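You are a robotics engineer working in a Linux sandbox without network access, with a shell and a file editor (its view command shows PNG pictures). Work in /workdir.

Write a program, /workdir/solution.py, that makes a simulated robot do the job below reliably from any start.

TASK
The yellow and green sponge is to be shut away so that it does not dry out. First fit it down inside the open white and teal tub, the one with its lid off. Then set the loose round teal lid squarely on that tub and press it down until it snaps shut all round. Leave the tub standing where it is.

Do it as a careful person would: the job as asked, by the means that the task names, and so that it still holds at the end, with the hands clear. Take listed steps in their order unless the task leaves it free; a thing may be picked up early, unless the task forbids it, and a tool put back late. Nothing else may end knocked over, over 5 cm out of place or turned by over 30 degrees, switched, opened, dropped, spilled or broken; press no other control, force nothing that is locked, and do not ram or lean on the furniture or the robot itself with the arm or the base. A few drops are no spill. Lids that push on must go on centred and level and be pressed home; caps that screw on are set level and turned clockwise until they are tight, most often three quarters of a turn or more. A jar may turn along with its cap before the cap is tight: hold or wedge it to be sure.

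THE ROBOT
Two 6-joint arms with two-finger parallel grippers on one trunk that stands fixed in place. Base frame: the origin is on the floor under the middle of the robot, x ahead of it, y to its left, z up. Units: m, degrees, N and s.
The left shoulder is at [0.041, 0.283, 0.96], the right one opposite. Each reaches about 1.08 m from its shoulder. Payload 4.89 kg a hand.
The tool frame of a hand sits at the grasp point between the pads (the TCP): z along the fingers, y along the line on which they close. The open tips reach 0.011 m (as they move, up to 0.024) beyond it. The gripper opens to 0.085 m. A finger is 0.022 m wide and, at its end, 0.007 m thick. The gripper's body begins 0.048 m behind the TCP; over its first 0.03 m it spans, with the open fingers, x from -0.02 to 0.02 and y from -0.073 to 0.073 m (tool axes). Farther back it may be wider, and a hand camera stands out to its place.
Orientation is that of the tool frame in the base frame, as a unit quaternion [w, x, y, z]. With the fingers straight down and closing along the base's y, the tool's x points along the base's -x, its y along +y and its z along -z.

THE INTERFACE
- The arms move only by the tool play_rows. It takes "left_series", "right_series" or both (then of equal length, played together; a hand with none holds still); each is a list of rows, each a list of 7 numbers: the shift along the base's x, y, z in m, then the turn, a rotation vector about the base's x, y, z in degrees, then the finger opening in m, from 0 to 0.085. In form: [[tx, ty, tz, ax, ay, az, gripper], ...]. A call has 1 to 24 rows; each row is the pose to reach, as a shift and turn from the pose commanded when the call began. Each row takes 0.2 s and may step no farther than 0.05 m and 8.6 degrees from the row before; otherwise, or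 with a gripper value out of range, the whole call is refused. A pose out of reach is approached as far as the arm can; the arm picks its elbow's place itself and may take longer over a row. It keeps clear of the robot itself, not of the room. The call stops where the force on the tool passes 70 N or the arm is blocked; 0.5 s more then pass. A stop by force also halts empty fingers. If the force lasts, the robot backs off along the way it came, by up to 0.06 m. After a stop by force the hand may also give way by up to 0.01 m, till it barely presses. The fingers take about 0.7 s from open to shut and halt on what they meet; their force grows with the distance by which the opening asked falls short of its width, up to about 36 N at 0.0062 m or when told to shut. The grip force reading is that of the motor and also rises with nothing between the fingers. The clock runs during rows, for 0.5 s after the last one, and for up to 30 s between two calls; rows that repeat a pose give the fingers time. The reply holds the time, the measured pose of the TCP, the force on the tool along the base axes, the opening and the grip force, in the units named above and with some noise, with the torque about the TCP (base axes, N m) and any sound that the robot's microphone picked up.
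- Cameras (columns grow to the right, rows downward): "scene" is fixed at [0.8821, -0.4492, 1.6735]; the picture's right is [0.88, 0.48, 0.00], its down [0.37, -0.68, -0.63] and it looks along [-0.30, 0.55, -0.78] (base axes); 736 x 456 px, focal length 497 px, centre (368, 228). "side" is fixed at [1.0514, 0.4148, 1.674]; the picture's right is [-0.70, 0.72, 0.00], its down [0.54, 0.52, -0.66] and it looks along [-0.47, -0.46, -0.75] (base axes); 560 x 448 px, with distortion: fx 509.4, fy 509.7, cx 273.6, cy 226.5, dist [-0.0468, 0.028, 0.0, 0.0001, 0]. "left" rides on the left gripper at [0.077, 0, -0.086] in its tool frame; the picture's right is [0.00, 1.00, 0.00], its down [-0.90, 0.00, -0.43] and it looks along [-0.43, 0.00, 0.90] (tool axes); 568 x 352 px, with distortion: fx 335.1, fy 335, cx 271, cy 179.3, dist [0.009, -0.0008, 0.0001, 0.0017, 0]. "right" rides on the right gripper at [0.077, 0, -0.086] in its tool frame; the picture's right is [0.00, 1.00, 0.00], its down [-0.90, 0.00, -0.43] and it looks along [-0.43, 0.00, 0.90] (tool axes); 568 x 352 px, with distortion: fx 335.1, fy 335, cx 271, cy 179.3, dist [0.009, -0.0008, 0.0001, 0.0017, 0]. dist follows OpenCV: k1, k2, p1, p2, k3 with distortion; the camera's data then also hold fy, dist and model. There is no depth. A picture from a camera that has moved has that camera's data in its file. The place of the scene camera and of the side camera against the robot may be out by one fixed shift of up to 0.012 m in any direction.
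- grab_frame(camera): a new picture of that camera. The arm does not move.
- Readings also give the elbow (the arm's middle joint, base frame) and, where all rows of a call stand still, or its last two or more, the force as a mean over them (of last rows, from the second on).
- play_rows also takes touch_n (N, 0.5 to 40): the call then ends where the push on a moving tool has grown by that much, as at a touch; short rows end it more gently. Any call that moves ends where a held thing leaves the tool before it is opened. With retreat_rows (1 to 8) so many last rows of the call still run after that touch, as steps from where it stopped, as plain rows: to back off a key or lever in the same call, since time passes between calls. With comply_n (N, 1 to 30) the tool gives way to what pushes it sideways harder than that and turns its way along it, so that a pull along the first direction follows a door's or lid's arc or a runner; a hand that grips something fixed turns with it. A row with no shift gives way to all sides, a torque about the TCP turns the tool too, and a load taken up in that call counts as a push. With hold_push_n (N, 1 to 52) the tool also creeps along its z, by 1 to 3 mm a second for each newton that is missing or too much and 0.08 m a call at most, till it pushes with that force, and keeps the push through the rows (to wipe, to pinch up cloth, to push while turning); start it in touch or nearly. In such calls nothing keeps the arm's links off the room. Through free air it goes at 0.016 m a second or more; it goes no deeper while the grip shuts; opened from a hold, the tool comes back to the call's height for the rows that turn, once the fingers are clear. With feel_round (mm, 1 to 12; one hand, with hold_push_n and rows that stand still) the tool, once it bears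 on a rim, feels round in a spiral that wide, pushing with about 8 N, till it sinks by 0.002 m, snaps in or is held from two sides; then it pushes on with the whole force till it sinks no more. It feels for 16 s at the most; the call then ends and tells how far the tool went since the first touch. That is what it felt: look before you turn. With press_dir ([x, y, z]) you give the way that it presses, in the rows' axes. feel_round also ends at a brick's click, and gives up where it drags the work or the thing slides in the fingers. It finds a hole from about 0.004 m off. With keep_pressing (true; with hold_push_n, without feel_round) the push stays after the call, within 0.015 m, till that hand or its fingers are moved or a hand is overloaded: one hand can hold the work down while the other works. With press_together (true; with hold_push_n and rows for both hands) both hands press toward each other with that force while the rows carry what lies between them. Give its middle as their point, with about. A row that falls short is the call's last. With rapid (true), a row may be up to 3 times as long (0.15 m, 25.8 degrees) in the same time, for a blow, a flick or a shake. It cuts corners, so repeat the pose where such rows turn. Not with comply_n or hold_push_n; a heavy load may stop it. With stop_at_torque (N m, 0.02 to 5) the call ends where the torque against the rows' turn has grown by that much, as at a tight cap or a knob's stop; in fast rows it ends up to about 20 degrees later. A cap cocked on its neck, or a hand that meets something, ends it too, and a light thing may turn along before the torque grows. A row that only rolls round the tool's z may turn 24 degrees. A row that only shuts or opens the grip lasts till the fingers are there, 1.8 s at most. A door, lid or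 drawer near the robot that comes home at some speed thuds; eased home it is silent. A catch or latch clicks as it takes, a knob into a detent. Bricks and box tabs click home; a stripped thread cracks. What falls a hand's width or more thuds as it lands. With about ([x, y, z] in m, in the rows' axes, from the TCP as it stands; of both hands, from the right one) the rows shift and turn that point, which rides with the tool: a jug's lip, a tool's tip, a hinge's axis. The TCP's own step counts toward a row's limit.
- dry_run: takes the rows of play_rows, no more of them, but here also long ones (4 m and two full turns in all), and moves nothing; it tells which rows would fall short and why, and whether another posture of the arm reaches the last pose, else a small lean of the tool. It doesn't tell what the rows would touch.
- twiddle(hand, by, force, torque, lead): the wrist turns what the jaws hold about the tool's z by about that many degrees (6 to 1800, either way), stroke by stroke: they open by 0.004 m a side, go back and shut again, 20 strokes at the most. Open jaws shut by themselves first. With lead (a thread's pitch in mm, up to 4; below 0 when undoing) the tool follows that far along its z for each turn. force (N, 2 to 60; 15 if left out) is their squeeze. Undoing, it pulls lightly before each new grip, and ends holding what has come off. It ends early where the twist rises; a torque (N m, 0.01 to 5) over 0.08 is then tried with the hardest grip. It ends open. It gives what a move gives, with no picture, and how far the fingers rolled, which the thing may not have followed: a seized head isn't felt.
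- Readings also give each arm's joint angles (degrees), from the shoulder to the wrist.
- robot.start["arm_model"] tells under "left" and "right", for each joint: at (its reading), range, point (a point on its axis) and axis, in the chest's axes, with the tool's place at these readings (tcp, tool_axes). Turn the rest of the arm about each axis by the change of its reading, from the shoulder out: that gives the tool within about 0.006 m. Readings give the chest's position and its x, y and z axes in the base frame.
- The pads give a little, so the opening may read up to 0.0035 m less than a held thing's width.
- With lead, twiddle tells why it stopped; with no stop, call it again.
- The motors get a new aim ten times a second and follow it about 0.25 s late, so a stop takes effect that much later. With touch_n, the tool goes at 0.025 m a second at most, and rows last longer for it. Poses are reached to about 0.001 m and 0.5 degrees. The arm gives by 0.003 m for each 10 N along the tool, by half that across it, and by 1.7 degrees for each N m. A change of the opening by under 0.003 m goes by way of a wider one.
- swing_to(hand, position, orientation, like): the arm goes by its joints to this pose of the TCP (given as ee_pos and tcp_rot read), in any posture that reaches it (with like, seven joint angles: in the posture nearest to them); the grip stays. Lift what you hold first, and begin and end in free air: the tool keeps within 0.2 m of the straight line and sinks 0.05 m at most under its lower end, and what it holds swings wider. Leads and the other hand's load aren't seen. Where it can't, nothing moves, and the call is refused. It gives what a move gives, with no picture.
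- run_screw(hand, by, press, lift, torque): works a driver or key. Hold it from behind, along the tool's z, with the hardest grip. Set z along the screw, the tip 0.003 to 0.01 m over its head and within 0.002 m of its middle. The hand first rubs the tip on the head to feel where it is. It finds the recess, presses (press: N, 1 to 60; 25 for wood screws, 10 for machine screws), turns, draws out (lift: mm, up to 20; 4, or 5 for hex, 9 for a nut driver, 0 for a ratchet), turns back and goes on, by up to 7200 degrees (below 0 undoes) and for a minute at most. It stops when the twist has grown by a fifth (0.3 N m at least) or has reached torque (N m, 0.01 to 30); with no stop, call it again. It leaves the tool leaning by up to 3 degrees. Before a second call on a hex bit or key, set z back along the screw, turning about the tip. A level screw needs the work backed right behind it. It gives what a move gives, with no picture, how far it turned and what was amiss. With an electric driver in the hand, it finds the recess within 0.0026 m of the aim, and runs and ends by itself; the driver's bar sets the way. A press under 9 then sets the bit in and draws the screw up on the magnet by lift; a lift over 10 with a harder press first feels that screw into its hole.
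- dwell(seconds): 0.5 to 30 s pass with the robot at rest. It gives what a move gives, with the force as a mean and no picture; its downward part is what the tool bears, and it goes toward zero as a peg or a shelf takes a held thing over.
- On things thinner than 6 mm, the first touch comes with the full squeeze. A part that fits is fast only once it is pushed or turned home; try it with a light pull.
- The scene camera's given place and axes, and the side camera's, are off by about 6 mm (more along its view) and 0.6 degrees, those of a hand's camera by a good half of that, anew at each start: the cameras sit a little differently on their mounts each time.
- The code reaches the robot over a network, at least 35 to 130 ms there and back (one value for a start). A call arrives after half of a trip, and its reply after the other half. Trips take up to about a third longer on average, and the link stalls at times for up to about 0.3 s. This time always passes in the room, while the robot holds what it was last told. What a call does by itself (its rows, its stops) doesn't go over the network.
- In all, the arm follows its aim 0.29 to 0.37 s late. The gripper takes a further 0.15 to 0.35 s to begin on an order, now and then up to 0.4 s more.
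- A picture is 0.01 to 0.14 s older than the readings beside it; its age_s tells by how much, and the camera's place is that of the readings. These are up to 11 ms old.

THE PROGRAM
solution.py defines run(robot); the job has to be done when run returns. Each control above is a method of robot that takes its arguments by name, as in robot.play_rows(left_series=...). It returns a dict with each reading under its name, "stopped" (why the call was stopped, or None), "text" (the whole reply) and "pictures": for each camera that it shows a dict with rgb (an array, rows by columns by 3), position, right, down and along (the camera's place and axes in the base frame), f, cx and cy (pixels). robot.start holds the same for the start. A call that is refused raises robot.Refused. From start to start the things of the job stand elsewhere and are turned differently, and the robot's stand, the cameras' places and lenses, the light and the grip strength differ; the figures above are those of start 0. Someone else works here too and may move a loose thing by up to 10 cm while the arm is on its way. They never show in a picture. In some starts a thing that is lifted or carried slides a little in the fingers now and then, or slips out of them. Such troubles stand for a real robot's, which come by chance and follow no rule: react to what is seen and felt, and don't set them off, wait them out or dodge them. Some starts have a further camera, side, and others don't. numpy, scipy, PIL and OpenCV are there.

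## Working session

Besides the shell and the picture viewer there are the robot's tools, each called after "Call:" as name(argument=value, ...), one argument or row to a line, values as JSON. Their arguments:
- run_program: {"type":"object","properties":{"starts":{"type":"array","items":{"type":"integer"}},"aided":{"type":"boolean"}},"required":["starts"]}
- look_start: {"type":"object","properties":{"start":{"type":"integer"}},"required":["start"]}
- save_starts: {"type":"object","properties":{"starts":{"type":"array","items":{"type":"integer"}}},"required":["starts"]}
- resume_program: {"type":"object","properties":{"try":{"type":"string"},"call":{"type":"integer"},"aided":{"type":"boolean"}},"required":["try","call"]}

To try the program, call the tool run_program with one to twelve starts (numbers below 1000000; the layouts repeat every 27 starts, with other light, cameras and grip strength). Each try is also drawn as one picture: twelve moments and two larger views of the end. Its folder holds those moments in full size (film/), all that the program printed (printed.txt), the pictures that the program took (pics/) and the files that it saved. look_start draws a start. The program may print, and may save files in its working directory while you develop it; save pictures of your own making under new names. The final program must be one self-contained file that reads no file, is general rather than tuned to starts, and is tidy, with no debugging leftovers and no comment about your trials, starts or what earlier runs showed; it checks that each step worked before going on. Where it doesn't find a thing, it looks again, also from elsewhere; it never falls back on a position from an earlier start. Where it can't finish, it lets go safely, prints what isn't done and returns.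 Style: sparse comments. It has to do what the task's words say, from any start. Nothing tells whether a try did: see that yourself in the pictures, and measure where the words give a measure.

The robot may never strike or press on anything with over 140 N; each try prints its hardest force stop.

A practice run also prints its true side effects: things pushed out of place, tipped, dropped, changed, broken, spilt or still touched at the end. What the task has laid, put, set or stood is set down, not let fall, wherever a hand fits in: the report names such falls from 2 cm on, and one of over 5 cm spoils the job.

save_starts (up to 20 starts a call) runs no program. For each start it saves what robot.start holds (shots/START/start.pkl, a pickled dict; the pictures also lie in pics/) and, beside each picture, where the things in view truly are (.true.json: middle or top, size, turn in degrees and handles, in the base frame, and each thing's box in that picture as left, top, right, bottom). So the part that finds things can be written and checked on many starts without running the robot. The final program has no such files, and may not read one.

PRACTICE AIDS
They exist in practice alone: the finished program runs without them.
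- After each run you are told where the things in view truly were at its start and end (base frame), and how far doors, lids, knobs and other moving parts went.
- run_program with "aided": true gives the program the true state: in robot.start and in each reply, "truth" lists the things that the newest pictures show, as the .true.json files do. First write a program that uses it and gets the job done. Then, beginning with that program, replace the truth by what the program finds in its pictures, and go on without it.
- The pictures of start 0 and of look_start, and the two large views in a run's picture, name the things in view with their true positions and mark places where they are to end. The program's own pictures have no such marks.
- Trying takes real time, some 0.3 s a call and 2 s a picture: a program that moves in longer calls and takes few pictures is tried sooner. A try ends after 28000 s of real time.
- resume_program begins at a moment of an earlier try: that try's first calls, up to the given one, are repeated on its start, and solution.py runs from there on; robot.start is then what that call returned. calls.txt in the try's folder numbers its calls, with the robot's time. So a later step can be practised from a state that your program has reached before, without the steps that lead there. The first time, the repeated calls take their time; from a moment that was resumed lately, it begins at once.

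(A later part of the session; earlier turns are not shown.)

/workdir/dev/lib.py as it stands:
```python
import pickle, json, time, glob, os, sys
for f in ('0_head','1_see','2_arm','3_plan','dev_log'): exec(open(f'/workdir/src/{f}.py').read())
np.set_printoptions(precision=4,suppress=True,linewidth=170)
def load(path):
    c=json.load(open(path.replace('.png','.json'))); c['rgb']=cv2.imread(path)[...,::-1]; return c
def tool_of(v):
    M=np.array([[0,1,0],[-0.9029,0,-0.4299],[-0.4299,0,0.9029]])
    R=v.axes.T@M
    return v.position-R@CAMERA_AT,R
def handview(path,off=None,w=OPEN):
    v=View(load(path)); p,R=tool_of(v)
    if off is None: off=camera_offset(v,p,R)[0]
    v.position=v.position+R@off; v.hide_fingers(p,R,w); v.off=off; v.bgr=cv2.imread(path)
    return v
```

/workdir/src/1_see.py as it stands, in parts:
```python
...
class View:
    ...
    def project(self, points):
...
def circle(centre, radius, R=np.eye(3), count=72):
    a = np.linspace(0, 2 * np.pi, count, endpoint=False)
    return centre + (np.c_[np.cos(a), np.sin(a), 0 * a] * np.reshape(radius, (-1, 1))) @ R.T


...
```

```bash
cd /workdir && cat dev/t4.py dev/t5.py dev/base.py dev/s0.py dev/e3.py dev/e4.py dev/e5.py dev/mont.py; cat shots/0/pics/000_scene.true.json | head -c 3500
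```

```text
import pickle, json, time
CAMERA_AT=__import__('numpy').array([0.077,0,-0.086]); CAMERA_ALONG=__import__('numpy').array([-0.4299,0,0.9029])
for f in ('0_head','2_arm','3_plan','dev_log'): exec(open(f'src/{f}.py').read())
np.set_printoptions(precision=3,suppress=True,linewidth=170)
EDGE=[.68,.695,.73,.725,.675,.675,.755,.69,.69,.665,.74,.73,.615,.615,.75,.635,.64,.62,.635,.675,.68,.7,.675,.685,.665,.615,.66]
class Rb: pass
for s in range(27):
    rb=Rb(); rb.start=pickle.load(open(f'shots/{s}/start.pkl','rb'))
    th={t['name']:t for t in json.load(open(f'shots/{s}/pics/000_scene.true.json'))['things']}
    b=Body(rb); P=Planner(b); P.table=0.858; P.edge_point=np.array([EDGE[s],0,0.858]); P.inward=np.array([1.,0,0])
    P.tub=np.r_[th['stain powder tub']['centre'][:2],0.983]
    for h in HANDS:
        q=np.zeros(7); q[b.arm[h].used]=P.home(h); b.reply[h+'_joint angles']=q
    c=np.array(th['sponge']['corners']); e=[flat(c[1]-c[0]),flat(c[2]-c[1])]; u=max(e,key=norm)
    fr=turn(UP,bearing(u)); t0=time.time()
    best=[]
    for g in P.sponge_grasps('right',np.array(th['sponge']['centre']),fr):
        i=P.insertion(g)
        if i: best.append((g['cost']+i['cost'],g,i))
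    best.sort(key=lambda x:x[0])
    v=[len(P.viewpoints(h,P.tub,0.22)) for h in HANDS]
    if not best: print(s,'none',v); continue
    k,g,i=best[0]
    print(s,len(best),round(k,1),'gcost',round(g['cost'],1),'tp',np.degrees(np.arccos(-g['R'][2,2])).round(),'az',round(bearing(g['R'][:,2])),g['q'].round(),'ti',i['tilt'],i['q'].round(),v,round(time.time()-t0,1))
print(P.home('left'),P.home('left',True),P.home('right'))
exec(open('dev/lib.py').read())
P='runs/003_start0/pics/'
for f in ('000_left','003_left','006_left','008_left','000_right','029_right','031_right','034_right','042_right'):
    v=View(load(P+f+'.png')); print(f,camera_offset(v,*tool_of(v)))
for f in ('003_left','006_left','008_left','029_right','034_right'):
    v=handview(P+f+'.png'); t0=time.time(); print(f,fit_lid(v,np.array([0.822,0.197,0.863]),0.05,5),time.time()-t0)
for f in ('029_right','031_right','034_right'):
    v=handview(P+f+'.png'); t0=time.time(); print(f,fit_rim(v,np.array([0.738,0.0,0.983]),0.05),time.time()-t0)
for f in (P+'042_right','runs/004_start0/pics/005_right',P+'029_right'):
    v=handview(f+'.png'); t0=time.time(); c,fr,m=fit_sponge(v,np.array([0.86,-0.09,0.874]),0.858); print(f,c,bearing(fr[:,0]),fr[2],m,time.time()-t0)
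EDGE=[.68,.695,.73,.725,.675,.675,.755,.69,.69,.665,.74,.73,.615,.615,.75,.635,.64,.62,.635,.675,.68,.7,.675,.685,.665,.615,.66]
for s in range(40):
    th={t['name']:t for t in json.load(open(f'shots/{s}/pics/000_scene.true.json'))['things']}
    vs=[View(load(f'shots/{s}/pics/000_scene.png'))]+[handview(f'shots/{s}/pics/000_{h}.png') for h in HANDS]
    t0=time.time()
    zs=np.arange(0.7,1.02,0.02); sc=[spot_lid(vs,z)[0][0] for z in zs]; t1=time.time()
    L=spot_lid(vs,0.863); Tb=spot_tub(vs,0.983); S=spot_sponge(vs,0.88); e=spot_edge(vs,0.858,L[0][1])
    print(s,'z %.2f'%zs[np.argmax(sc)],'lid',L[0][1][:2],'%.2f %.2f'%(L[0][0],L[1][0]),'tub',(Tb[0][1]-th['stain powder tub']['centre'])[:2],'%.2f %.2f'%(Tb[0][0],Tb[1][0]),'sp',(S[0][1]-th['sponge']['centre'])[:2],'%.2f %.2f'%(S[0][0],S[1][0]),'edge %.3f %.1f'%(e[0][0]-EDGE[s%27],bearing(e[1])),'%.1f %.1f'%(t1-t0,time.time()-t1))
import numpy as np
import cv2
from scipy.spatial.transform import Rotation as Rot

np.set_printoptions(precision=4, suppress=True)
DOWN = np.array([[-1.0, 0, 0], [0, 1, 0], [0, 0, -1]])


def rz(d): return Rot.from_euler('z', d, degrees=True).as_matrix()
def ry(d): return Rot.from_euler('y', d, degrees=True).as_matrix()
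def rx(d): return Rot.from_euler('x', d, degrees=True).as_matrix()


def quat_to_mat(q):
    return Rot.from_quat([q[1], q[2], q[3], q[0]]).as_matrix()


def mat_to_quat(R):
    q = Rot.from_matrix(R).as_quat()
    return [float(q[3]), float(q[0]), float(q[1]), float(q[2])]


def dist_of(c):
    return np.array(c['dist'], float) if c.get('dist') is not None else np.zeros(5)


def K_of(c):
    return np.array([[c['f'], 0, c['cx']], [0, c.get('fy', c['f']), c['cy']], [0, 0, 1.0]])


def axes(c):
    return np.array([c['right'], c['down'], c['along']], float)


def project(c, P):
    q = (np.asarray(P, float).reshape(-1, 3) - c['position']) @ axes(c).T
    x, y = q[:, 0] / q[:, 2], q[:, 1] / q[:, 2]
    k1, k2, p1, p2, k3 = dist_of(c)
    r2 = x * x + y * y
    k = 1 + r2 * (k1 + r2 * (k2 + r2 * k3))
    xd = x * k + 2 * p1 * x * y + p2 * (r2 + 2 * x * x)
    yd = y * k + p1 * (r2 + 2 * y * y) + 2 * p2 * x * y
    return np.c_[c['f'] * xd + c['cx'], c.get('fy', c['f']) * yd + c['cy']]


def rays(c, uv):
    n = cv2.undistortPoints(np.asarray(uv, float).reshape(-1, 1, 2), K_of(c), dist_of(c)).reshape(-1, 2)
    return np.c_[n, np.ones(len(n))] @ axes(c)


def on_plane(c, uv, z):
    d = rays(c, uv)
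    p = np.asarray(c['position'], float)
    return p + d * ((z - p[2]) / d[:, 2])[:, None]


class Bot:
    def __init__(self, robot):
        self.r = robot
        self.last = robot.start
        self.grip = {h: min(0.085, robot.start[h + '_gripper_width']) for h in ('left', 'right')}

    def pose(self, h):
        return np.array(self.last[h + '_ee_pos'], float), quat_to_mat(self.last[h + '_tcp_rot'])

    def force(self, h):
        return np.array(self.last[h + '_contact_force'], float)

    def move(self, goals, step=0.04, turn=8.0, hold=0, **kw):
        """goals: hand -> (p, R, grip)"""
        plan = {}
        n = 1
        for h, (p, R, g) in goals.items():
            p0, R0 = self.pose(h)
            d = np.zeros(3) if p is None else np.asarray(p, float) - p0
            w = np.zeros(3) if R is None else Rot.from_matrix(R @ R0.T).as_rotvec(degrees=True)
            if g is not None:
                self.grip[h] = g
            plan[h] = d, w
            n = max(n, int(np.ceil(np.linalg.norm(d) / step)), int(np.ceil(np.linalg.norm(w) / turn)))
        m = min(n, 24 - hold)
        ser = {}
        for h, (d, w) in plan.items():
            rows = [[*(d * (i + 1) / n), *(w * (i + 1) / n), self.grip[h]] for i in range(m)]
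            rows += [rows[-1]] * hold
            ser[h + '_series'] = [[float(x) for x in r] for r in rows]
        self.last = self.r.play_rows(**ser, **kw)
        if m < n and not self.last['stopped']:
            return self.move(goals, step, turn, hold, **kw)
        return self.last

    def go(self, h, p=None, R=None, g=None, **kw):
        r = self.move({h: (p, R, g)}, **kw)
        print(h, 'goal', None if p is None else np.round(p, 4), 'at', r[h + '_ee_pos'], 'F', r[h + '_contact_force'], 'T', r[h + '_torque'], 'w', r[h + '_gripper_width'], r[h + '_grip_force'], 'stop', (r['stopped'] or '')[:70], 'J', r[h + '_joint angles'], [l for l in r['text'].split('\n') if 'sound' in l or 'hear' in l or 'click' in l])
        return r

    def look(self, cam):
        r = self.r.grab_frame(camera=cam)
        return r['pictures'][cam]


def truth(r, name):
    for t in r.get('truth', []):
        if t['name'] == name:
            return t


class Kin:
    def __init__(self, start, h):
        m = start['arm_model'][h]
        c, A = np.array(start['chest position']), np.array(start['chest axes']).T
        self.idx = [i for i, a in enumerate(m['axis']) if np.linalg.norm(a) > 0.5]
        self.at = np.array(m['at'])[self.idx]
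        self.lim = np.array(m['range'])[self.idx]
        self.pt = np.array(m['point'])[self.idx] @ A.T + c
        ax = np.array(m['axis'])[self.idx] @ A.T
        self.ax = ax / np.linalg.norm(ax, axis=1)[:, None]
        self.tcp = A @ np.array(m['tcp']) + c
        self.R = Rot.from_matrix(A @ np.array(m['tool_axes']).T).as_matrix()

    def fk(self, q):
        R, t = np.eye(3), np.zeros(3)
        pts, axs = [], []
        for a, p, d in zip(self.ax, self.pt, np.radians(q - self.at)):
            pts.append(R @ p + t); axs.append(R @ a)
            S = cv2.Rodrigues(a * d)[0]
            t = t + R @ (p - S @ p); R = R @ S
        return R @ self.tcp + t, R @ self.R, np.array(pts), np.array(axs)

    def ik(self, p, R, q):
        q = np.array(q, float)
        for _ in range(60):
            p1, R1, pts, axs = self.fk(q)
            e = np.r_[p - p1, 0.3 * cv2.Rodrigues(R @ R1.T)[0].ravel()]
            if np.linalg.norm(e) < 2e-4:
                return q
            J = np.r_[np.cross(axs, p1 - pts).T, 0.3 * axs.T]
            d = np.degrees(np.linalg.solve(J.T @ J + 1e-4 * np.eye(6), J.T @ e))
            q = np.clip(q + d * min(1, 20 / np.abs(d).max()), self.lim[:, 0], self.lim[:, 1])
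        return None

    def seven(self, q):
        o = np.zeros(7); o[self.idx] = q
        return [float(x) for x in o]


def level(yaw, roll=1, pitch=0):
    """fingers horizontal, closing vertically; roll=1: camera to the left"""
    z = np.array([1.0, 0, 0]); x = np.array([0, roll, 0.0])
    return rz(yaw) @ ry(pitch) @ np.c_[x, np.cross(z, x), z]
S0 = {'arm_model': {'left': {'at': [7.93, -0.88, 0.0, 79.68, 78.81, 90.0, 7.93], 'range': [[-170.0, 170.0], [-95.0, 112.0], [0.0, 0.0], [2.0, 164.0], [-66.0, 273.0], [-170.0, 170.0], [-175.0, 175.0]], 'point': [[0.06, 0.42, 0.0], [0.041, 0.2833, 0.0], [0.041, 0.2833, 0.0], [0.0526, 0.414, 0.425], [0.4335, 0.3609, 0.501], [0.4159, 0.2351, 0.501], [0.515, 0.2213, 0.401]], 'axis': [[0.0, 0.0, -1.0], [0.138, 0.9904, 0.0], [0.0, 0.0, 0.0], [0.138, 0.9904, 0.0], [-0.138, -0.9904, 0.0], [0.9904, -0.138, 0.0001], [-0.0001, 0.0001, 1.0]], 'slides': [False, False, False, False, False, False, False], 'tcp': [0.515, 0.2213, 0.259], 'tool_axes': [[-1.0, 0.0, -0.0001], [0.0, 1.0, -0.0001], [0.0001, -0.0001, -1.0]]}, 'right': {'at': [20.38, -1.95, 0.0, 82.59, 80.7, 90.01, 20.38], 'range': [[-170.0, 170.0], [-95.0, 112.0], [0.0, 0.0], [2.0, 164.0], [-66.0, 273.0], [-170.0, 170.0], [-175.0, 175.0]], 'point': [[0.06, -0.42, 0.0], [0.0119, -0.2906, 0.0], [0.0119, -0.2906, 0.0], [0.044, -0.4185, 0.4248], [0.4066, -0.2837, 0.4885], [0.3623, -0.1647, 0.4885], [0.4562, -0.1298, 0.3886]], 'axis': [[0.0, 0.0, 1.0], [-0.3483, 0.9374, 0.0], [0.0, 0.0, 0.0], [-0.3483, 0.9374, 0.0], [0.3483, -0.9374, 0.0], [-0.9374, -0.3483, -0.0011], [0.0011, 0.0002, -1.0]], 'slides': [False, False, False, False, False, False, False], 'tcp': [0.4563, -0.1298, 0.2466], 'tool_axes': [[-1.0, -0.0001, -0.0011], [-0.0001, 1.0, 0.0002], [0.0011, 0.0002, -1.0]]}}, 'chest position':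 [-0.0001, 0.0, 0.9601], 'chest axes': [[1.0, 0.0, 0.0], [0.0, 1.0, 0.0], [0.0, 0.0, 1.0]]}

def T(r, n):
    t = truth(r, n)
    if t: print('     ', n, t['centre'], t.get('tilt'), t.get('foot_top_z'), t.get('top_z'), t.get('corners'))

def T(r, n):
    t = truth(r, n)
    if t: print('     ', n, t['centre'], t.get('tilt'), t.get('foot_top_z'), t.get('top_z'), t.get('size'), t.get('corners'))

def run(robot):
    b = Bot(robot)
    K = Kin(robot.start, 'left')
    sp = np.array([0.868, -0.094, 0.858])
    tub = np.array([0.735, 0.004, 0.983])
    lid = np.array([0.819, 0.2, 0.867])
    b.go('left', [0.55, 0.35, 1.2], DOWN)
    R = rz(91) @ DOWN
    b.go('right', sp + [-0.05, 0, 0.2], R)
    b.go('right', sp + [0, 0, 0.1], R)
    b.go('right', sp + [0, 0, 0.026], R)
    b.go('right', None, None, 0.035, hold=3)
    r = b.go('right', sp + [-0.02, 0, 0.18], R)
    r = b.go('right', tub + [0, 0, 0.05], R)
    r = robot.grab_frame(camera='right'); T(r, 'sponge')
    for z in (-0.01, -0.02, -0.025, -0.03, -0.035):
        r = b.go('right', tub + [0, 0, z], R, step=0.008, touch_n=10, hold=2); T(r, 'sponge')
        if r['stopped']: break
    b.go('right', b.pose('right')[0] + [0, 0, 0.004])
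    r = b.go('right', None, None, 0.064, hold=3); T(r, 'sponge'); T(r, 'stain powder tub')
    r = b.go('right', tub + [0, 0, 0.05], R, step=0.01)
    r = b.go('right', None, None, 0.0, hold=3); T(r, 'sponge')
    for z in (0.0, -0.01, -0.015, -0.02, -0.025):
        r = b.go('right', tub + [0, 0, z], R, step=0.008, touch_n=10, hold=2); T(r, 'sponge')
    r = b.go('right', tub + [0, 0, 0.1], R, step=0.02)
    r = robot.grab_frame(camera='right'); T(r, 'sponge')
    b.go('right', [0.55, -0.3, 1.2], DOWN, 0.085)
    b.go('left', lid + [0, 0, 0.15], DOWN, 0.04)
    r = robot.grab_frame(camera='left'); T(r, 'lid')
    b.go('left', [0.65, 0.3, 0.93], DOWN)
    b.go('left', [0.65, 0.3, 0.868], DOWN)
    r = b.go('left', [0.70, 0.3, 0.868], DOWN, step=0.004, touch_n=3)
    edge = r['left_ee_pos'][0] + 0.011
    print('edge', edge)
    b.go('left', [0.65, 0.3, 0.93], DOWN)
    b.go('left', lid + [0.0, 0, 0.06], DOWN)
    b.go('left', lid + [0.0, 0, 0.03], DOWN)
    r = b.go('left', lid + [0.0, 0, 0.0], DOWN, step=0.002, touch_n=3)
    p = b.pose('left')[0]
    r = b.go('left', [edge + 0.02, 0.25, p[2]], DOWN, step=0.01, hold_push_n=5); T(r, 'lid')
    b.go('left', b.pose('left')[0] + [0, 0, 0.1], DOWN)
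    r = robot.grab_frame(camera='left'); T(r, 'lid')
    c = np.array(truth(r, 'lid')['centre'])
    b.go('left', [0.55, 0.3, 1.1], DOWN)
    R = level(0, 1)
    p = np.array([0.52, 0.3, 1.08])
    q = K.ik(p, R, [10, 10, 120, 40, -90, 90])
    b.last = robot.swing_to(hand='left', position=list(p), orientation=mat_to_quat(R), like=K.seven(q))
    print(b.last['text'])
    b.go('left', c + [-0.12, 0, 0.0], R, 0.035)
    b.look('left')
    r = b.go('left', c + [-0.056 - 0.022 + 0.016, 0, 0.0], R, step=0.01); T(r, 'lid')
    b.look('left')
    r = b.go('left', None, None, 0.0, hold=4); T(r, 'lid')
    b.look('left')
    r = b.go('left', b.pose('left')[0] + [0, 0, 0.04], R, step=0.01); T(r, 'lid')
    r = b.go('left', b.pose('left')[0] + [0, 0, 0.11], R, step=0.02); T(r, 'lid')
    b.look('left'); b.look('side')

def run(robot):
    b = Bot(robot)
    print(list(robot.start))
    K = Kin(S0, 'left')
    tub = np.array([0.735, 0.004, 0.983])
    lid = np.array([0.819, 0.2, 0.858])
    edge = 0.6801
    b.go('left', lid + [0.075, 0, 0.07], DOWN, 0.05)
    b.go('left', lid + [0.075, 0, 0.025], DOWN, 0.05, step=0.01)
    r = b.go('left', [edge + 0.02 + 0.061, 0.25, 0.858 + 0.025], DOWN, step=0.01); T(r, 'lid')
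    b.go('left', b.pose('left')[0] + [0.005, 0, 0.0], DOWN)
    b.go('left', b.pose('left')[0] + [0, 0, 0.05], DOWN)
    b.go('left', b.pose('left')[0] + [-0.06, 0, 0.05], DOWN)
    r = robot.grab_frame(camera='left'); T(r, 'lid')
    c = np.array(truth(r, 'lid')['centre'])
    b.go('left', [0.55, 0.3, 1.1], DOWN)
    R = level(0, 1)
    p = np.array([0.52, 0.3, 1.08])
    q = K.ik(p, R, [10, 10, 120, 40, -90, 90])
    b.last = robot.swing_to(hand='left', position=list(p), orientation=mat_to_quat(R), like=K.seven(q))
    b.go('left', c + [-0.12, 0, 0.0], R, 0.035)
    b.look('left')
    r = b.go('left', c + [-0.056 - 0.0235 + 0.016, 0, 0.0], R, step=0.01, touch_n=4); T(r, 'lid')
    b.look('left')
    r = b.go('left', None, None, 0.0, hold=4); T(r, 'lid')
    b.look('left')
    r = b.go('left', b.pose('left')[0] + [0, 0, 0.04], R, step=0.01); T(r, 'lid')
    r = b.go('left', b.pose('left')[0] + [0, 0, 0.11], R, step=0.02); T(r, 'lid')
    b.look('left'); b.look('side')
    r = b.go('left', None, level(0, 1, -30) @ rz(-50), step=0.02); T(r, 'lid')
    b.look('left'); b.look('side'); b.look('scene')

def TT(r):
    T(r, 'lid'); T(r, 'stain powder tub')

def run(robot):
    b = Bot(robot)
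    tub = np.array([0.735, 0.004, 0.983])
    R = level(-20, 1)
    f = R[:, 2]; s = rz(90) @ f
    b.go('right', [0.66, -0.15, 1.15], rz(50) @ ry(-15) @ DOWN, 0.085)
    r = b.go('left', tub - f * 0.0777 + s * 0.002 + [0, 0, 0.03], R, 0.0, step=0.02)
    r = robot.grab_frame(camera='right'); TT(r)
    r = b.go('left', tub - f * 0.0777 + s * 0.002 + [0, 0, -0.005], R, step=0.0015, touch_n=2); TT(r)
    b.look('left')
    r = b.go('left', None, None, 0.016, hold=3); TT(r)
    r = b.go('left', None, None, 0.03, hold=3); TT(r)
    b.look('left'); b.look('right')
    p = b.pose('left')[0]
    r = b.go('left', p - f * 0.025, step=0.005); TT(r)
    b.look('left')
    r = b.go('left', None, None, 0.0, hold=3); TT(r)
    for d in (0.072, 0.068, 0.064, 0.062, 0.06, 0.058, 0.056, 0.054):
        r = b.go('left', tub - f * (d + 0.0237) + [0, 0, 0.001], R, step=0.002, hold=1); TT(r)
        if d in (0.064, 0.058, 0.054): b.look('left')
    b.look('right')
    r = b.go('left', tub - f * 0.16, R, step=0.01); TT(r)
    b.go('right', tub + [0, 0, 0.07], DOWN, 0.0)
    r = robot.grab_frame(camera='right'); TT(r)
    r = b.go('right', tub + [0, 0, 0.02], DOWN, step=0.003, touch_n=3); TT(r)
    for i in range(10):
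        r = b.go('right', b.pose('right')[0] + [0, 0, -0.002-0.0003*max(0,b.force('right')[2])], DOWN, step=0.001, hold=2); TT(r)
        print([l for l in r['text'].split('\n') if not l.startswith(('left', 'right', 'chest', 'time'))])
        if b.force('right')[2] > 50: break
    b.go('right', tub + [0, 0, 0.1], DOWN, 0.0)
    r = robot.grab_frame(camera='left'); TT(r)
    b.look('right')
import sys, cv2, numpy as np
out=sys.argv[1]; cols=int(sys.argv[2]); sc=float(sys.argv[3]); fs=sys.argv[4:]
W,H=int(568*sc),int(352*sc)
ims=[]
for f in fs:
    im=cv2.imread(f); k=min(W/im.shape[1],H/im.shape[0])
    im=cv2.resize(im,None,fx=k,fy=k,interpolation=cv2.INTER_CUBIC if k>1 else cv2.INTER_AREA)
    c=np.zeros((H,W,3),np.uint8); c[:min(H,im.shape[0]),:min(W,im.shape[1])]=im[:H,:W]
    p=f.split('/')
    cv2.putText(c,(p[-3]+'/' if len(p)>2 else '')+p[-1][:-4],(4,14),0,0.45,(0,255,255),1); ims.append(c)
while len(ims)%cols: ims.append(np.zeros((H,W,3),np.uint8))
cv2.imwrite(out,np.vstack([np.hstack(ims[i:i+cols]) for i in range(0,len(ims),cols)]))
{"time_s": 0.0, "things": [{"name": "sponge", "centre": [0.868, -0.094, 0.874], "corners": [[0.899, -0.138, 0.875], [0.897, -0.048, 0.887], [0.837, -0.05, 0.861], [0.839, -0.14, 0.861]], "top_z": 0.89, "box": [440, 348, 496, 418]}, {"name": "stain powder tub", "centre": [0.735, 0.004, 0.921], "size": [0.104, 0.104, 0.125], "yaw": 56.0, "tilt": 0, "foot_top_z": [0.858, 0.983], "box": [394, 246, 456, 330]}]}
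```

View /workdir/start0/pics/000_scene.png

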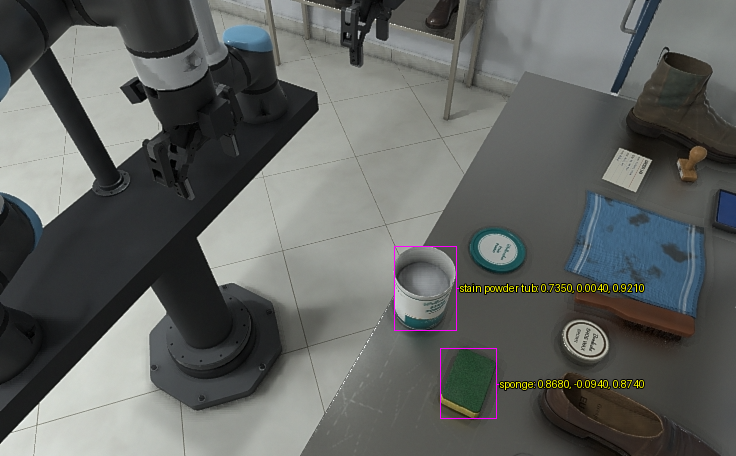

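View /workdir/runs/007_start0/film.png

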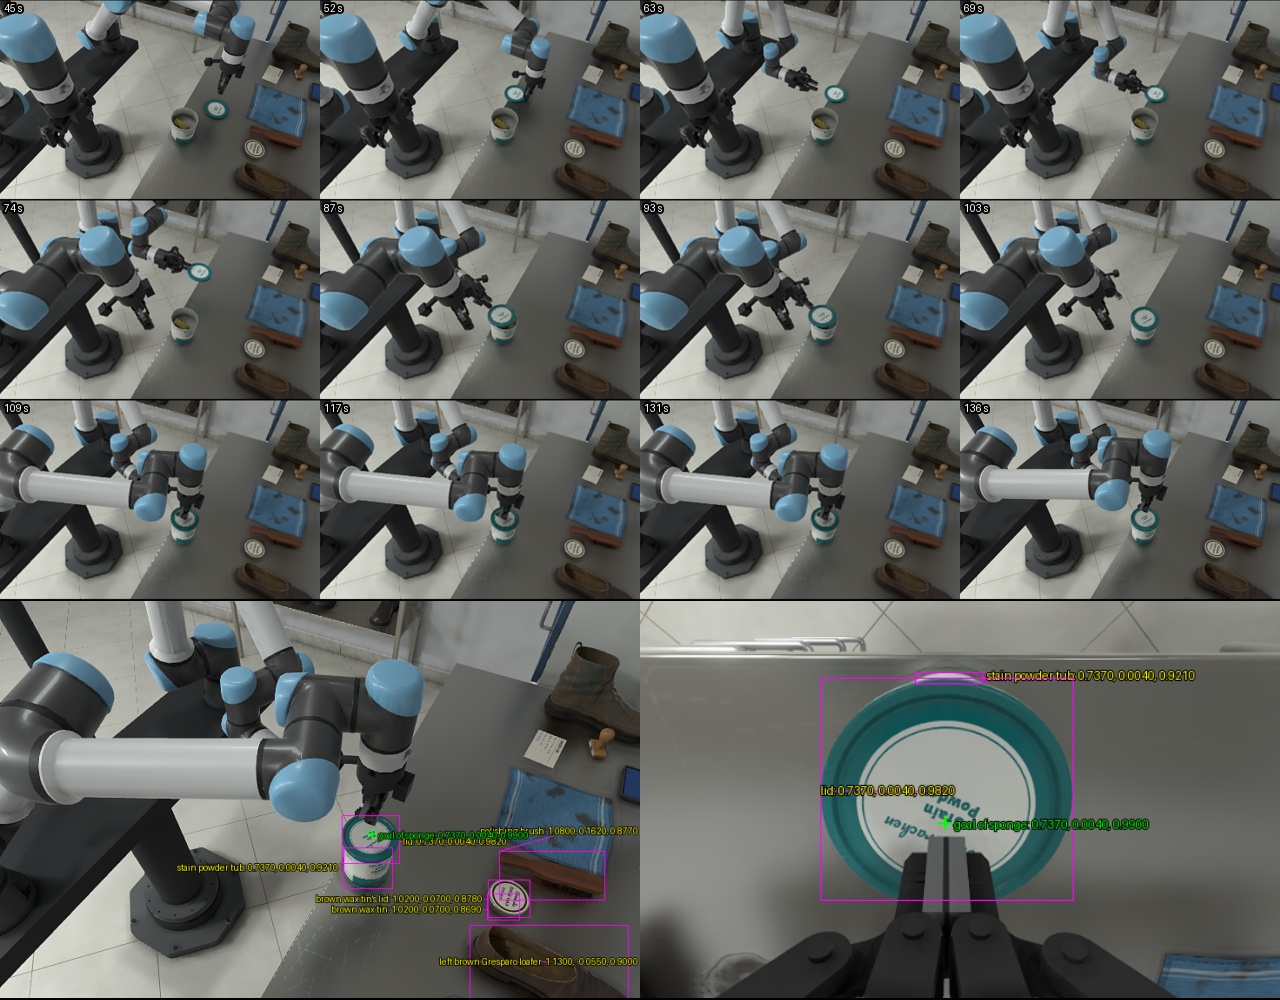

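```bash
cd /workdir && ls runs/*/pics | head -120; grep -n "lid\|tub" runs/007_start0/printed.txt | cut -c1-200 | head -80
```

```text
runs/003_start0/pics:
000_left.json
000_left.png
000_right.json
000_right.png
000_scene.json
000_scene.png
000_side.json
000_side.png
003_left.json
003_left.png
006_left.json
006_left.png
008_left.json
008_left.png
010_left.json
010_left.png
029_right.json
029_right.png
031_right.json
031_right.png
034_right.json
034_right.png
038_right.json
038_right.png
039_scene.json
039_scene.png
042_right.json
042_right.png

runs/004_start0/pics:
000_left.json
000_left.png
000_right.json
000_right.png
000_scene.json
000_scene.png
000_side.json
000_side.png
005_right.json
005_right.png
016_right.json
016_right.png
020_right.json
020_right.png
022_right.json
022_right.png
029_right.json
029_right.png
038_right.json
038_right.png
039_side.json
039_side.png
047_right.json
047_right.png

runs/005_start0/pics:
000_left.json
000_left.png
000_right.json
000_right.png
000_scene.json
000_scene.png
000_side.json
000_side.png
010_right.json
010_right.png
029_right.json
029_right.png
033_left.json
033_left.png
046_left.json
046_left.png
051_left.json
051_left.png
053_left.json
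053_left.png
056_left.json
056_left.png
059_left.json
059_left.png
060_side.json
060_side.png

runs/006_start0/pics:
034_left.json
034_left.png
043_left.json
043_left.png
048_left.json
048_left.png
050_left.json
050_left.png
053_left.json
053_left.png
057_left.json
057_left.png
058_side.json
058_side.png
060_left.json
060_left.png
061_side.json
061_side.png
062_scene.json
062_scene.png

runs/007_start0/pics:
061_right.json
061_right.png
064_left.json
064_left.png
067_left.json
067_left.png
068_right.json
068_right.png
071_left.json
071_left.png
077_left.json
077_left.png
082_left.json
3:      lid [0.722, 0.009, 1.01] 4 [1.002, 1.019] None None
4:      stain powder tub [0.735, 0.004, 0.921] 0 [0.858, 0.983] None None
6:      lid [0.721, 0.009, 0.989] 2 [0.982, 0.996] None None
7:      stain powder tub [0.735, 0.004, 0.921] 0 [0.858, 0.983] None None
9:      lid [0.721, 0.009, 0.988] 0 [0.983, 0.993] None None
10:      stain powder tub [0.735, 0.004, 0.921] 0 [0.858, 0.983] None None
12:      lid [0.721, 0.009, 0.986] 6 [0.975, 0.998] None None
13:      stain powder tub [0.735, 0.004, 0.921] 0 [0.858, 0.983] None None
15:      lid [0.72, 0.009, 0.986] 7 [0.973, 0.999] None None
16:      stain powder tub [0.735, 0.004, 0.921] 0 [0.858, 0.983] None None
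18:      lid [0.72, 0.009, 0.986] 7 [0.973, 0.999] None None
19:      stain powder tub [0.735, 0.004, 0.921] 0 [0.858, 0.983] None None
21:      lid [0.72, 0.009, 0.986] 7 [0.974, 0.999] None None
22:      stain powder tub [0.735, 0.004, 0.921] 0 [0.858, 0.983] None None
24:      lid [0.723, 0.008, 0.987] 7 [0.975, 0.999] None None
25:      stain powder tub [0.735, 0.004, 0.921] 0 [0.858, 0.983] None None
27:      lid [0.727, 0.005, 0.99] 11 [0.974, 1.006] None None
28:      stain powder tub [0.735, 0.004, 0.921] 0 [0.858, 0.983] None None
30:      lid [0.728, 0.003, 0.986] 6 [0.974, 0.999] None None
31:      stain powder tub [0.735, 0.004, 0.921] 0 [0.858, 0.983] None None
33:      lid [0.73, 0.003, 0.986] 5 [0.974, 0.998] None None
34:      stain powder tub [0.735, 0.004, 0.921] 0 [0.858, 0.983] None None
36:      lid [0.734, 0.004, 0.986] 4 [0.975, 0.996] None None
37:      stain powder tub [0.735, 0.004, 0.921] 0 [0.858, 0.983] None None
39:      lid [0.735, 0.004, 0.983] 0 [0.979, 0.988] None None
40:      stain powder tub [0.735, 0.004, 0.921] 0 [0.858, 0.983] None None
42:      lid [0.736, 0.003, 0.984] 1 [0.978, 0.991] None None
43:      stain powder tub [0.736, 0.004, 0.921] 0 [0.858, 0.983] None None
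45:      lid [0.736, 0.003, 0.983] 0 [0.979, 0.988] None None
46:      stain powder tub [0.736, 0.004, 0.921] 0 [0.858, 0.983] None None
48:      lid [0.736, 0.003, 0.983] 0 [0.979, 0.988] None None
49:      stain powder tub [0.736, 0.004, 0.921] 0 [0.858, 0.983] None None
51:      lid [0.736, 0.004, 0.983] 0 [0.979, 0.988] None None
52:      stain powder tub [0.736, 0.004, 0.921] 0 [0.858, 0.983] None None
54:      lid [0.736, 0.004, 0.983] 0 [0.979, 0.988] None None
55:      stain powder tub [0.736, 0.004, 0.921] 0 [0.858, 0.983] None None
58:      lid [0.736, 0.004, 0.983] 0 [0.978, 0.988] None None
59:      stain powder tub [0.736, 0.004, 0.921] 0 [0.858, 0.983] None None
62:      lid [0.736, 0.004, 0.982] 0 [0.977, 0.987] None None
63:      stain powder tub [0.736, 0.004, 0.921] 0 [0.858, 0.983] None None
66:      lid [0.736, 0.004, 0.982] 0 [0.977, 0.987] None None
67:      stain powder tub [0.736, 0.004, 0.921] 0 [0.858, 0.983] None None
70:      lid [0.736, 0.004, 0.982] 0 [0.977, 0.987] None None
71:      stain powder tub [0.736, 0.004, 0.921] 0 [0.858, 0.983] None None
74:      lid [0.737, 0.004, 0.982] 0 [0.977, 0.987] None None
75:      stain powder tub [0.737, 0.004, 0.921] 0 [0.858, 0.983] None None
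78:      lid [0.737, 0.004, 0.982] 0 [0.977, 0.987] None None
79:      stain powder tub [0.737, 0.004, 0.921] 0 [0.858, 0.983] None None
82:      lid [0.737, 0.004, 0.982] 0 [0.977, 0.987] None None
83:      stain powder tub [0.737, 0.004, 0.921] 0 [0.858, 0.983] None None
86:      lid [0.737, 0.004, 0.982] 0 [0.977, 0.987] None None
87:      stain powder tub [0.737, 0.004, 0.921] 0 [0.858, 0.983] None None
90:      lid [0.737, 0.004, 0.982] 0 [0.977, 0.987] None None
91:      stain powder tub [0.737, 0.004, 0.921] 0 [0.858, 0.983] None None
94:      lid [0.737, 0.004, 0.982] 0 [0.977, 0.987] None None
95:      stain powder tub [0.737, 0.004, 0.921] 0 [0.858, 0.983] None None
```

```bash
cd /workdir && ls runs/007_start0/pics/*.png && python3 dev/mont.py pics/m1.png 3 1.0 runs/003_start0/pics/00{3,6,8}_left.png runs/007_start0/pics/*.png
```

```text
runs/007_start0/pics/061_right.png
runs/007_start0/pics/064_left.png
runs/007_start0/pics/067_left.png
runs/007_start0/pics/068_right.png
runs/007_start0/pics/071_left.png
runs/007_start0/pics/077_left.png
runs/007_start0/pics/082_left.png
runs/007_start0/pics/085_left.png
runs/007_start0/pics/086_right.png
runs/007_start0/pics/090_right.png
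runs/007_start0/pics/107_left.png
runs/007_start0/pics/108_right.png
```

View /workdir/pics/m1.png

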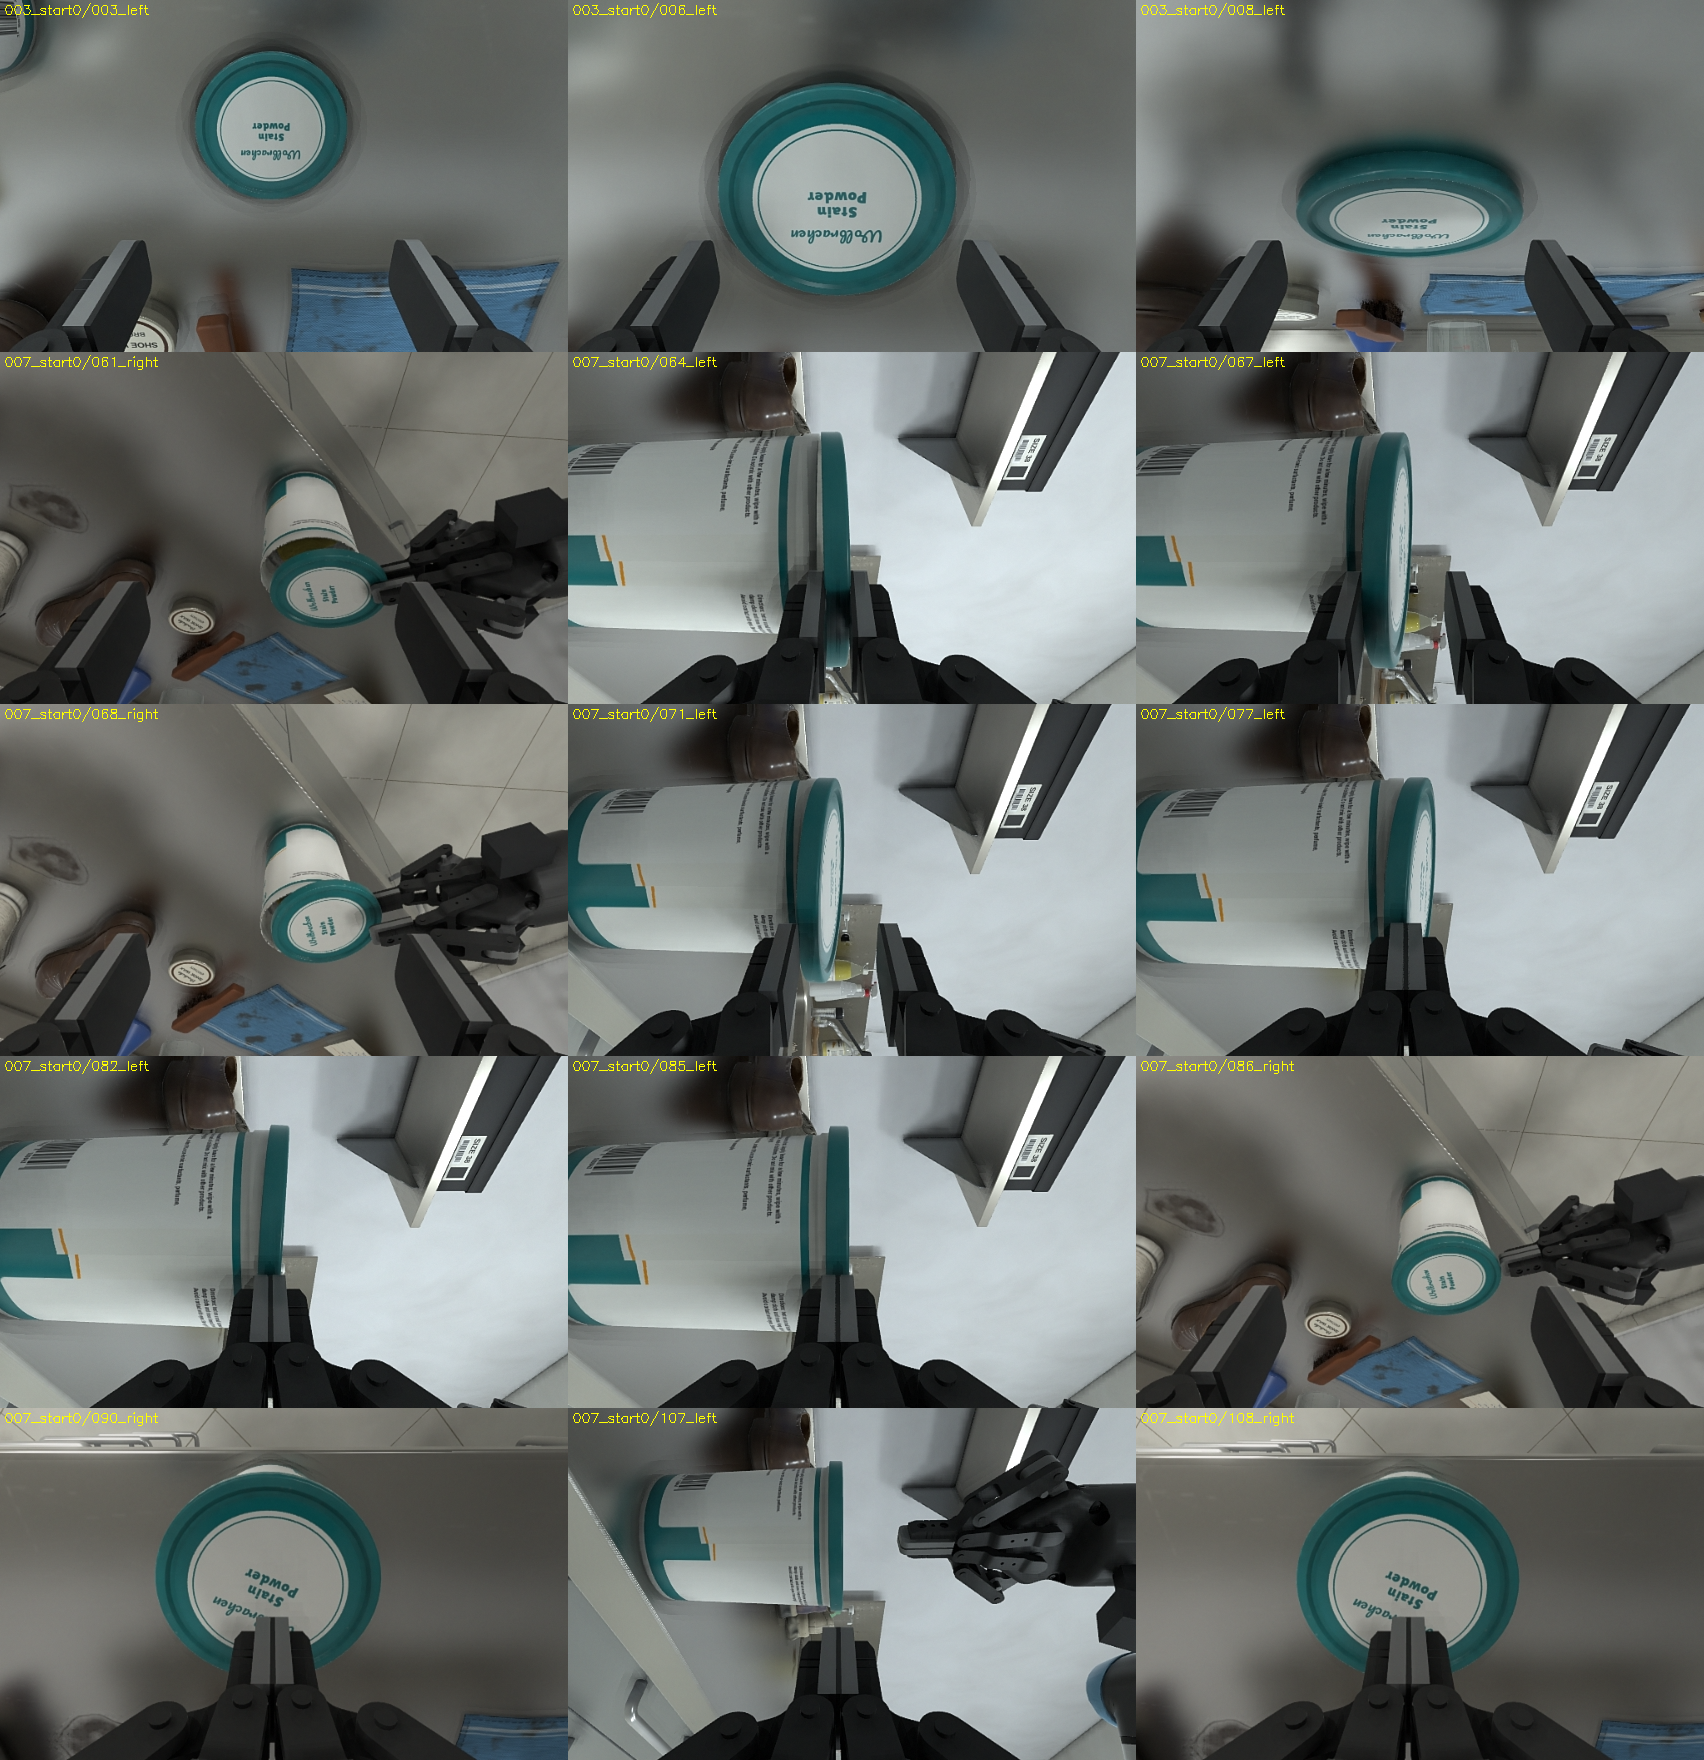

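```bash
cd /workdir && cat > dev/t6.py <<'E'
exec(open('dev/lib.py').read())
def back(v,uv,z):
    K=np.array([[v.focal[0],0,v.centre[0]],[0,v.focal[1],v.centre[1]],[0,0,1]])
    n=cv2.undistortPoints(np.asarray(uv,float).reshape(-1,1,2),K,v.dist).reshape(-1,2)
    d=np.c_[n,np.ones(len(n))]@v.axes
    return v.position+d*((z-v.position[2])/d[:,2])[:,None]
P='runs/003_start0/pics/'
out=[]
for f,off,c,w in [(P+'003_left',None,[0.8195,0.2,0.8676],OPEN),(P+'006_left',None,[0.8195,0.2,0.8676],OPEN),(P+'008_left',None,[0.8195,0.2,0.8676],OPEN),('runs/007_start0/pics/090_right','R',[0.736,0.0035,0.9884],0),('runs/007_start0/pics/086_right',None,[0.736,0.0035,0.9884],OPEN),('runs/007_start0/pics/108_right','R',[0.737,0.004,0.9868],0)]:
    if off=='R': off=handview(P+'029_right.png').off
    v=handview(f+'.png',off,w); c=np.array(c)
    g=np.arange(-0.07,0.07,0.00025); X,Y=np.meshgrid(g,g,indexing='ij')
    uv=v.project(c+np.stack([X,Y,0*X],-1)).astype(np.float32)
    im=cv2.remap(v.bgr,uv,None,cv2.INTER_CUBIC)
    for r in (0.039,0.056): cv2.circle(im,(280,280),int(r/0.00025),(0,0,255),1)
    out.append(im); print(f,v.off,v.position-c)
cv2.imwrite('pics/m1.png',np.vstack([np.hstack(out[:3]),np.hstack(out[3:])]))
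E
python3 dev/t6.py
```

```text
runs/003_start0/pics/003_left [-0.0011  0.0005  0.003 ] [-0.0721 -0.0009  0.2325]
runs/003_start0/pics/006_left [-0.0011  0.0005  0.003 ] [-0.0769  0.0004  0.1341]
runs/003_start0/pics/008_left [-0.0011  0.0005  0.003 ] [-0.1568 -0.0016  0.0612]
runs/007_start0/pics/090_right [-0.0062 -0.0002  0.0048] [-0.0729  0.0022  0.1448]
runs/007_start0/pics/086_right [-0.0063 -0.0002  0.0049] [-0.1345 -0.222   0.222 ]
runs/007_start0/pics/108_right [-0.0062 -0.0002  0.0048] [-0.0719  0.0001  0.1487]
```

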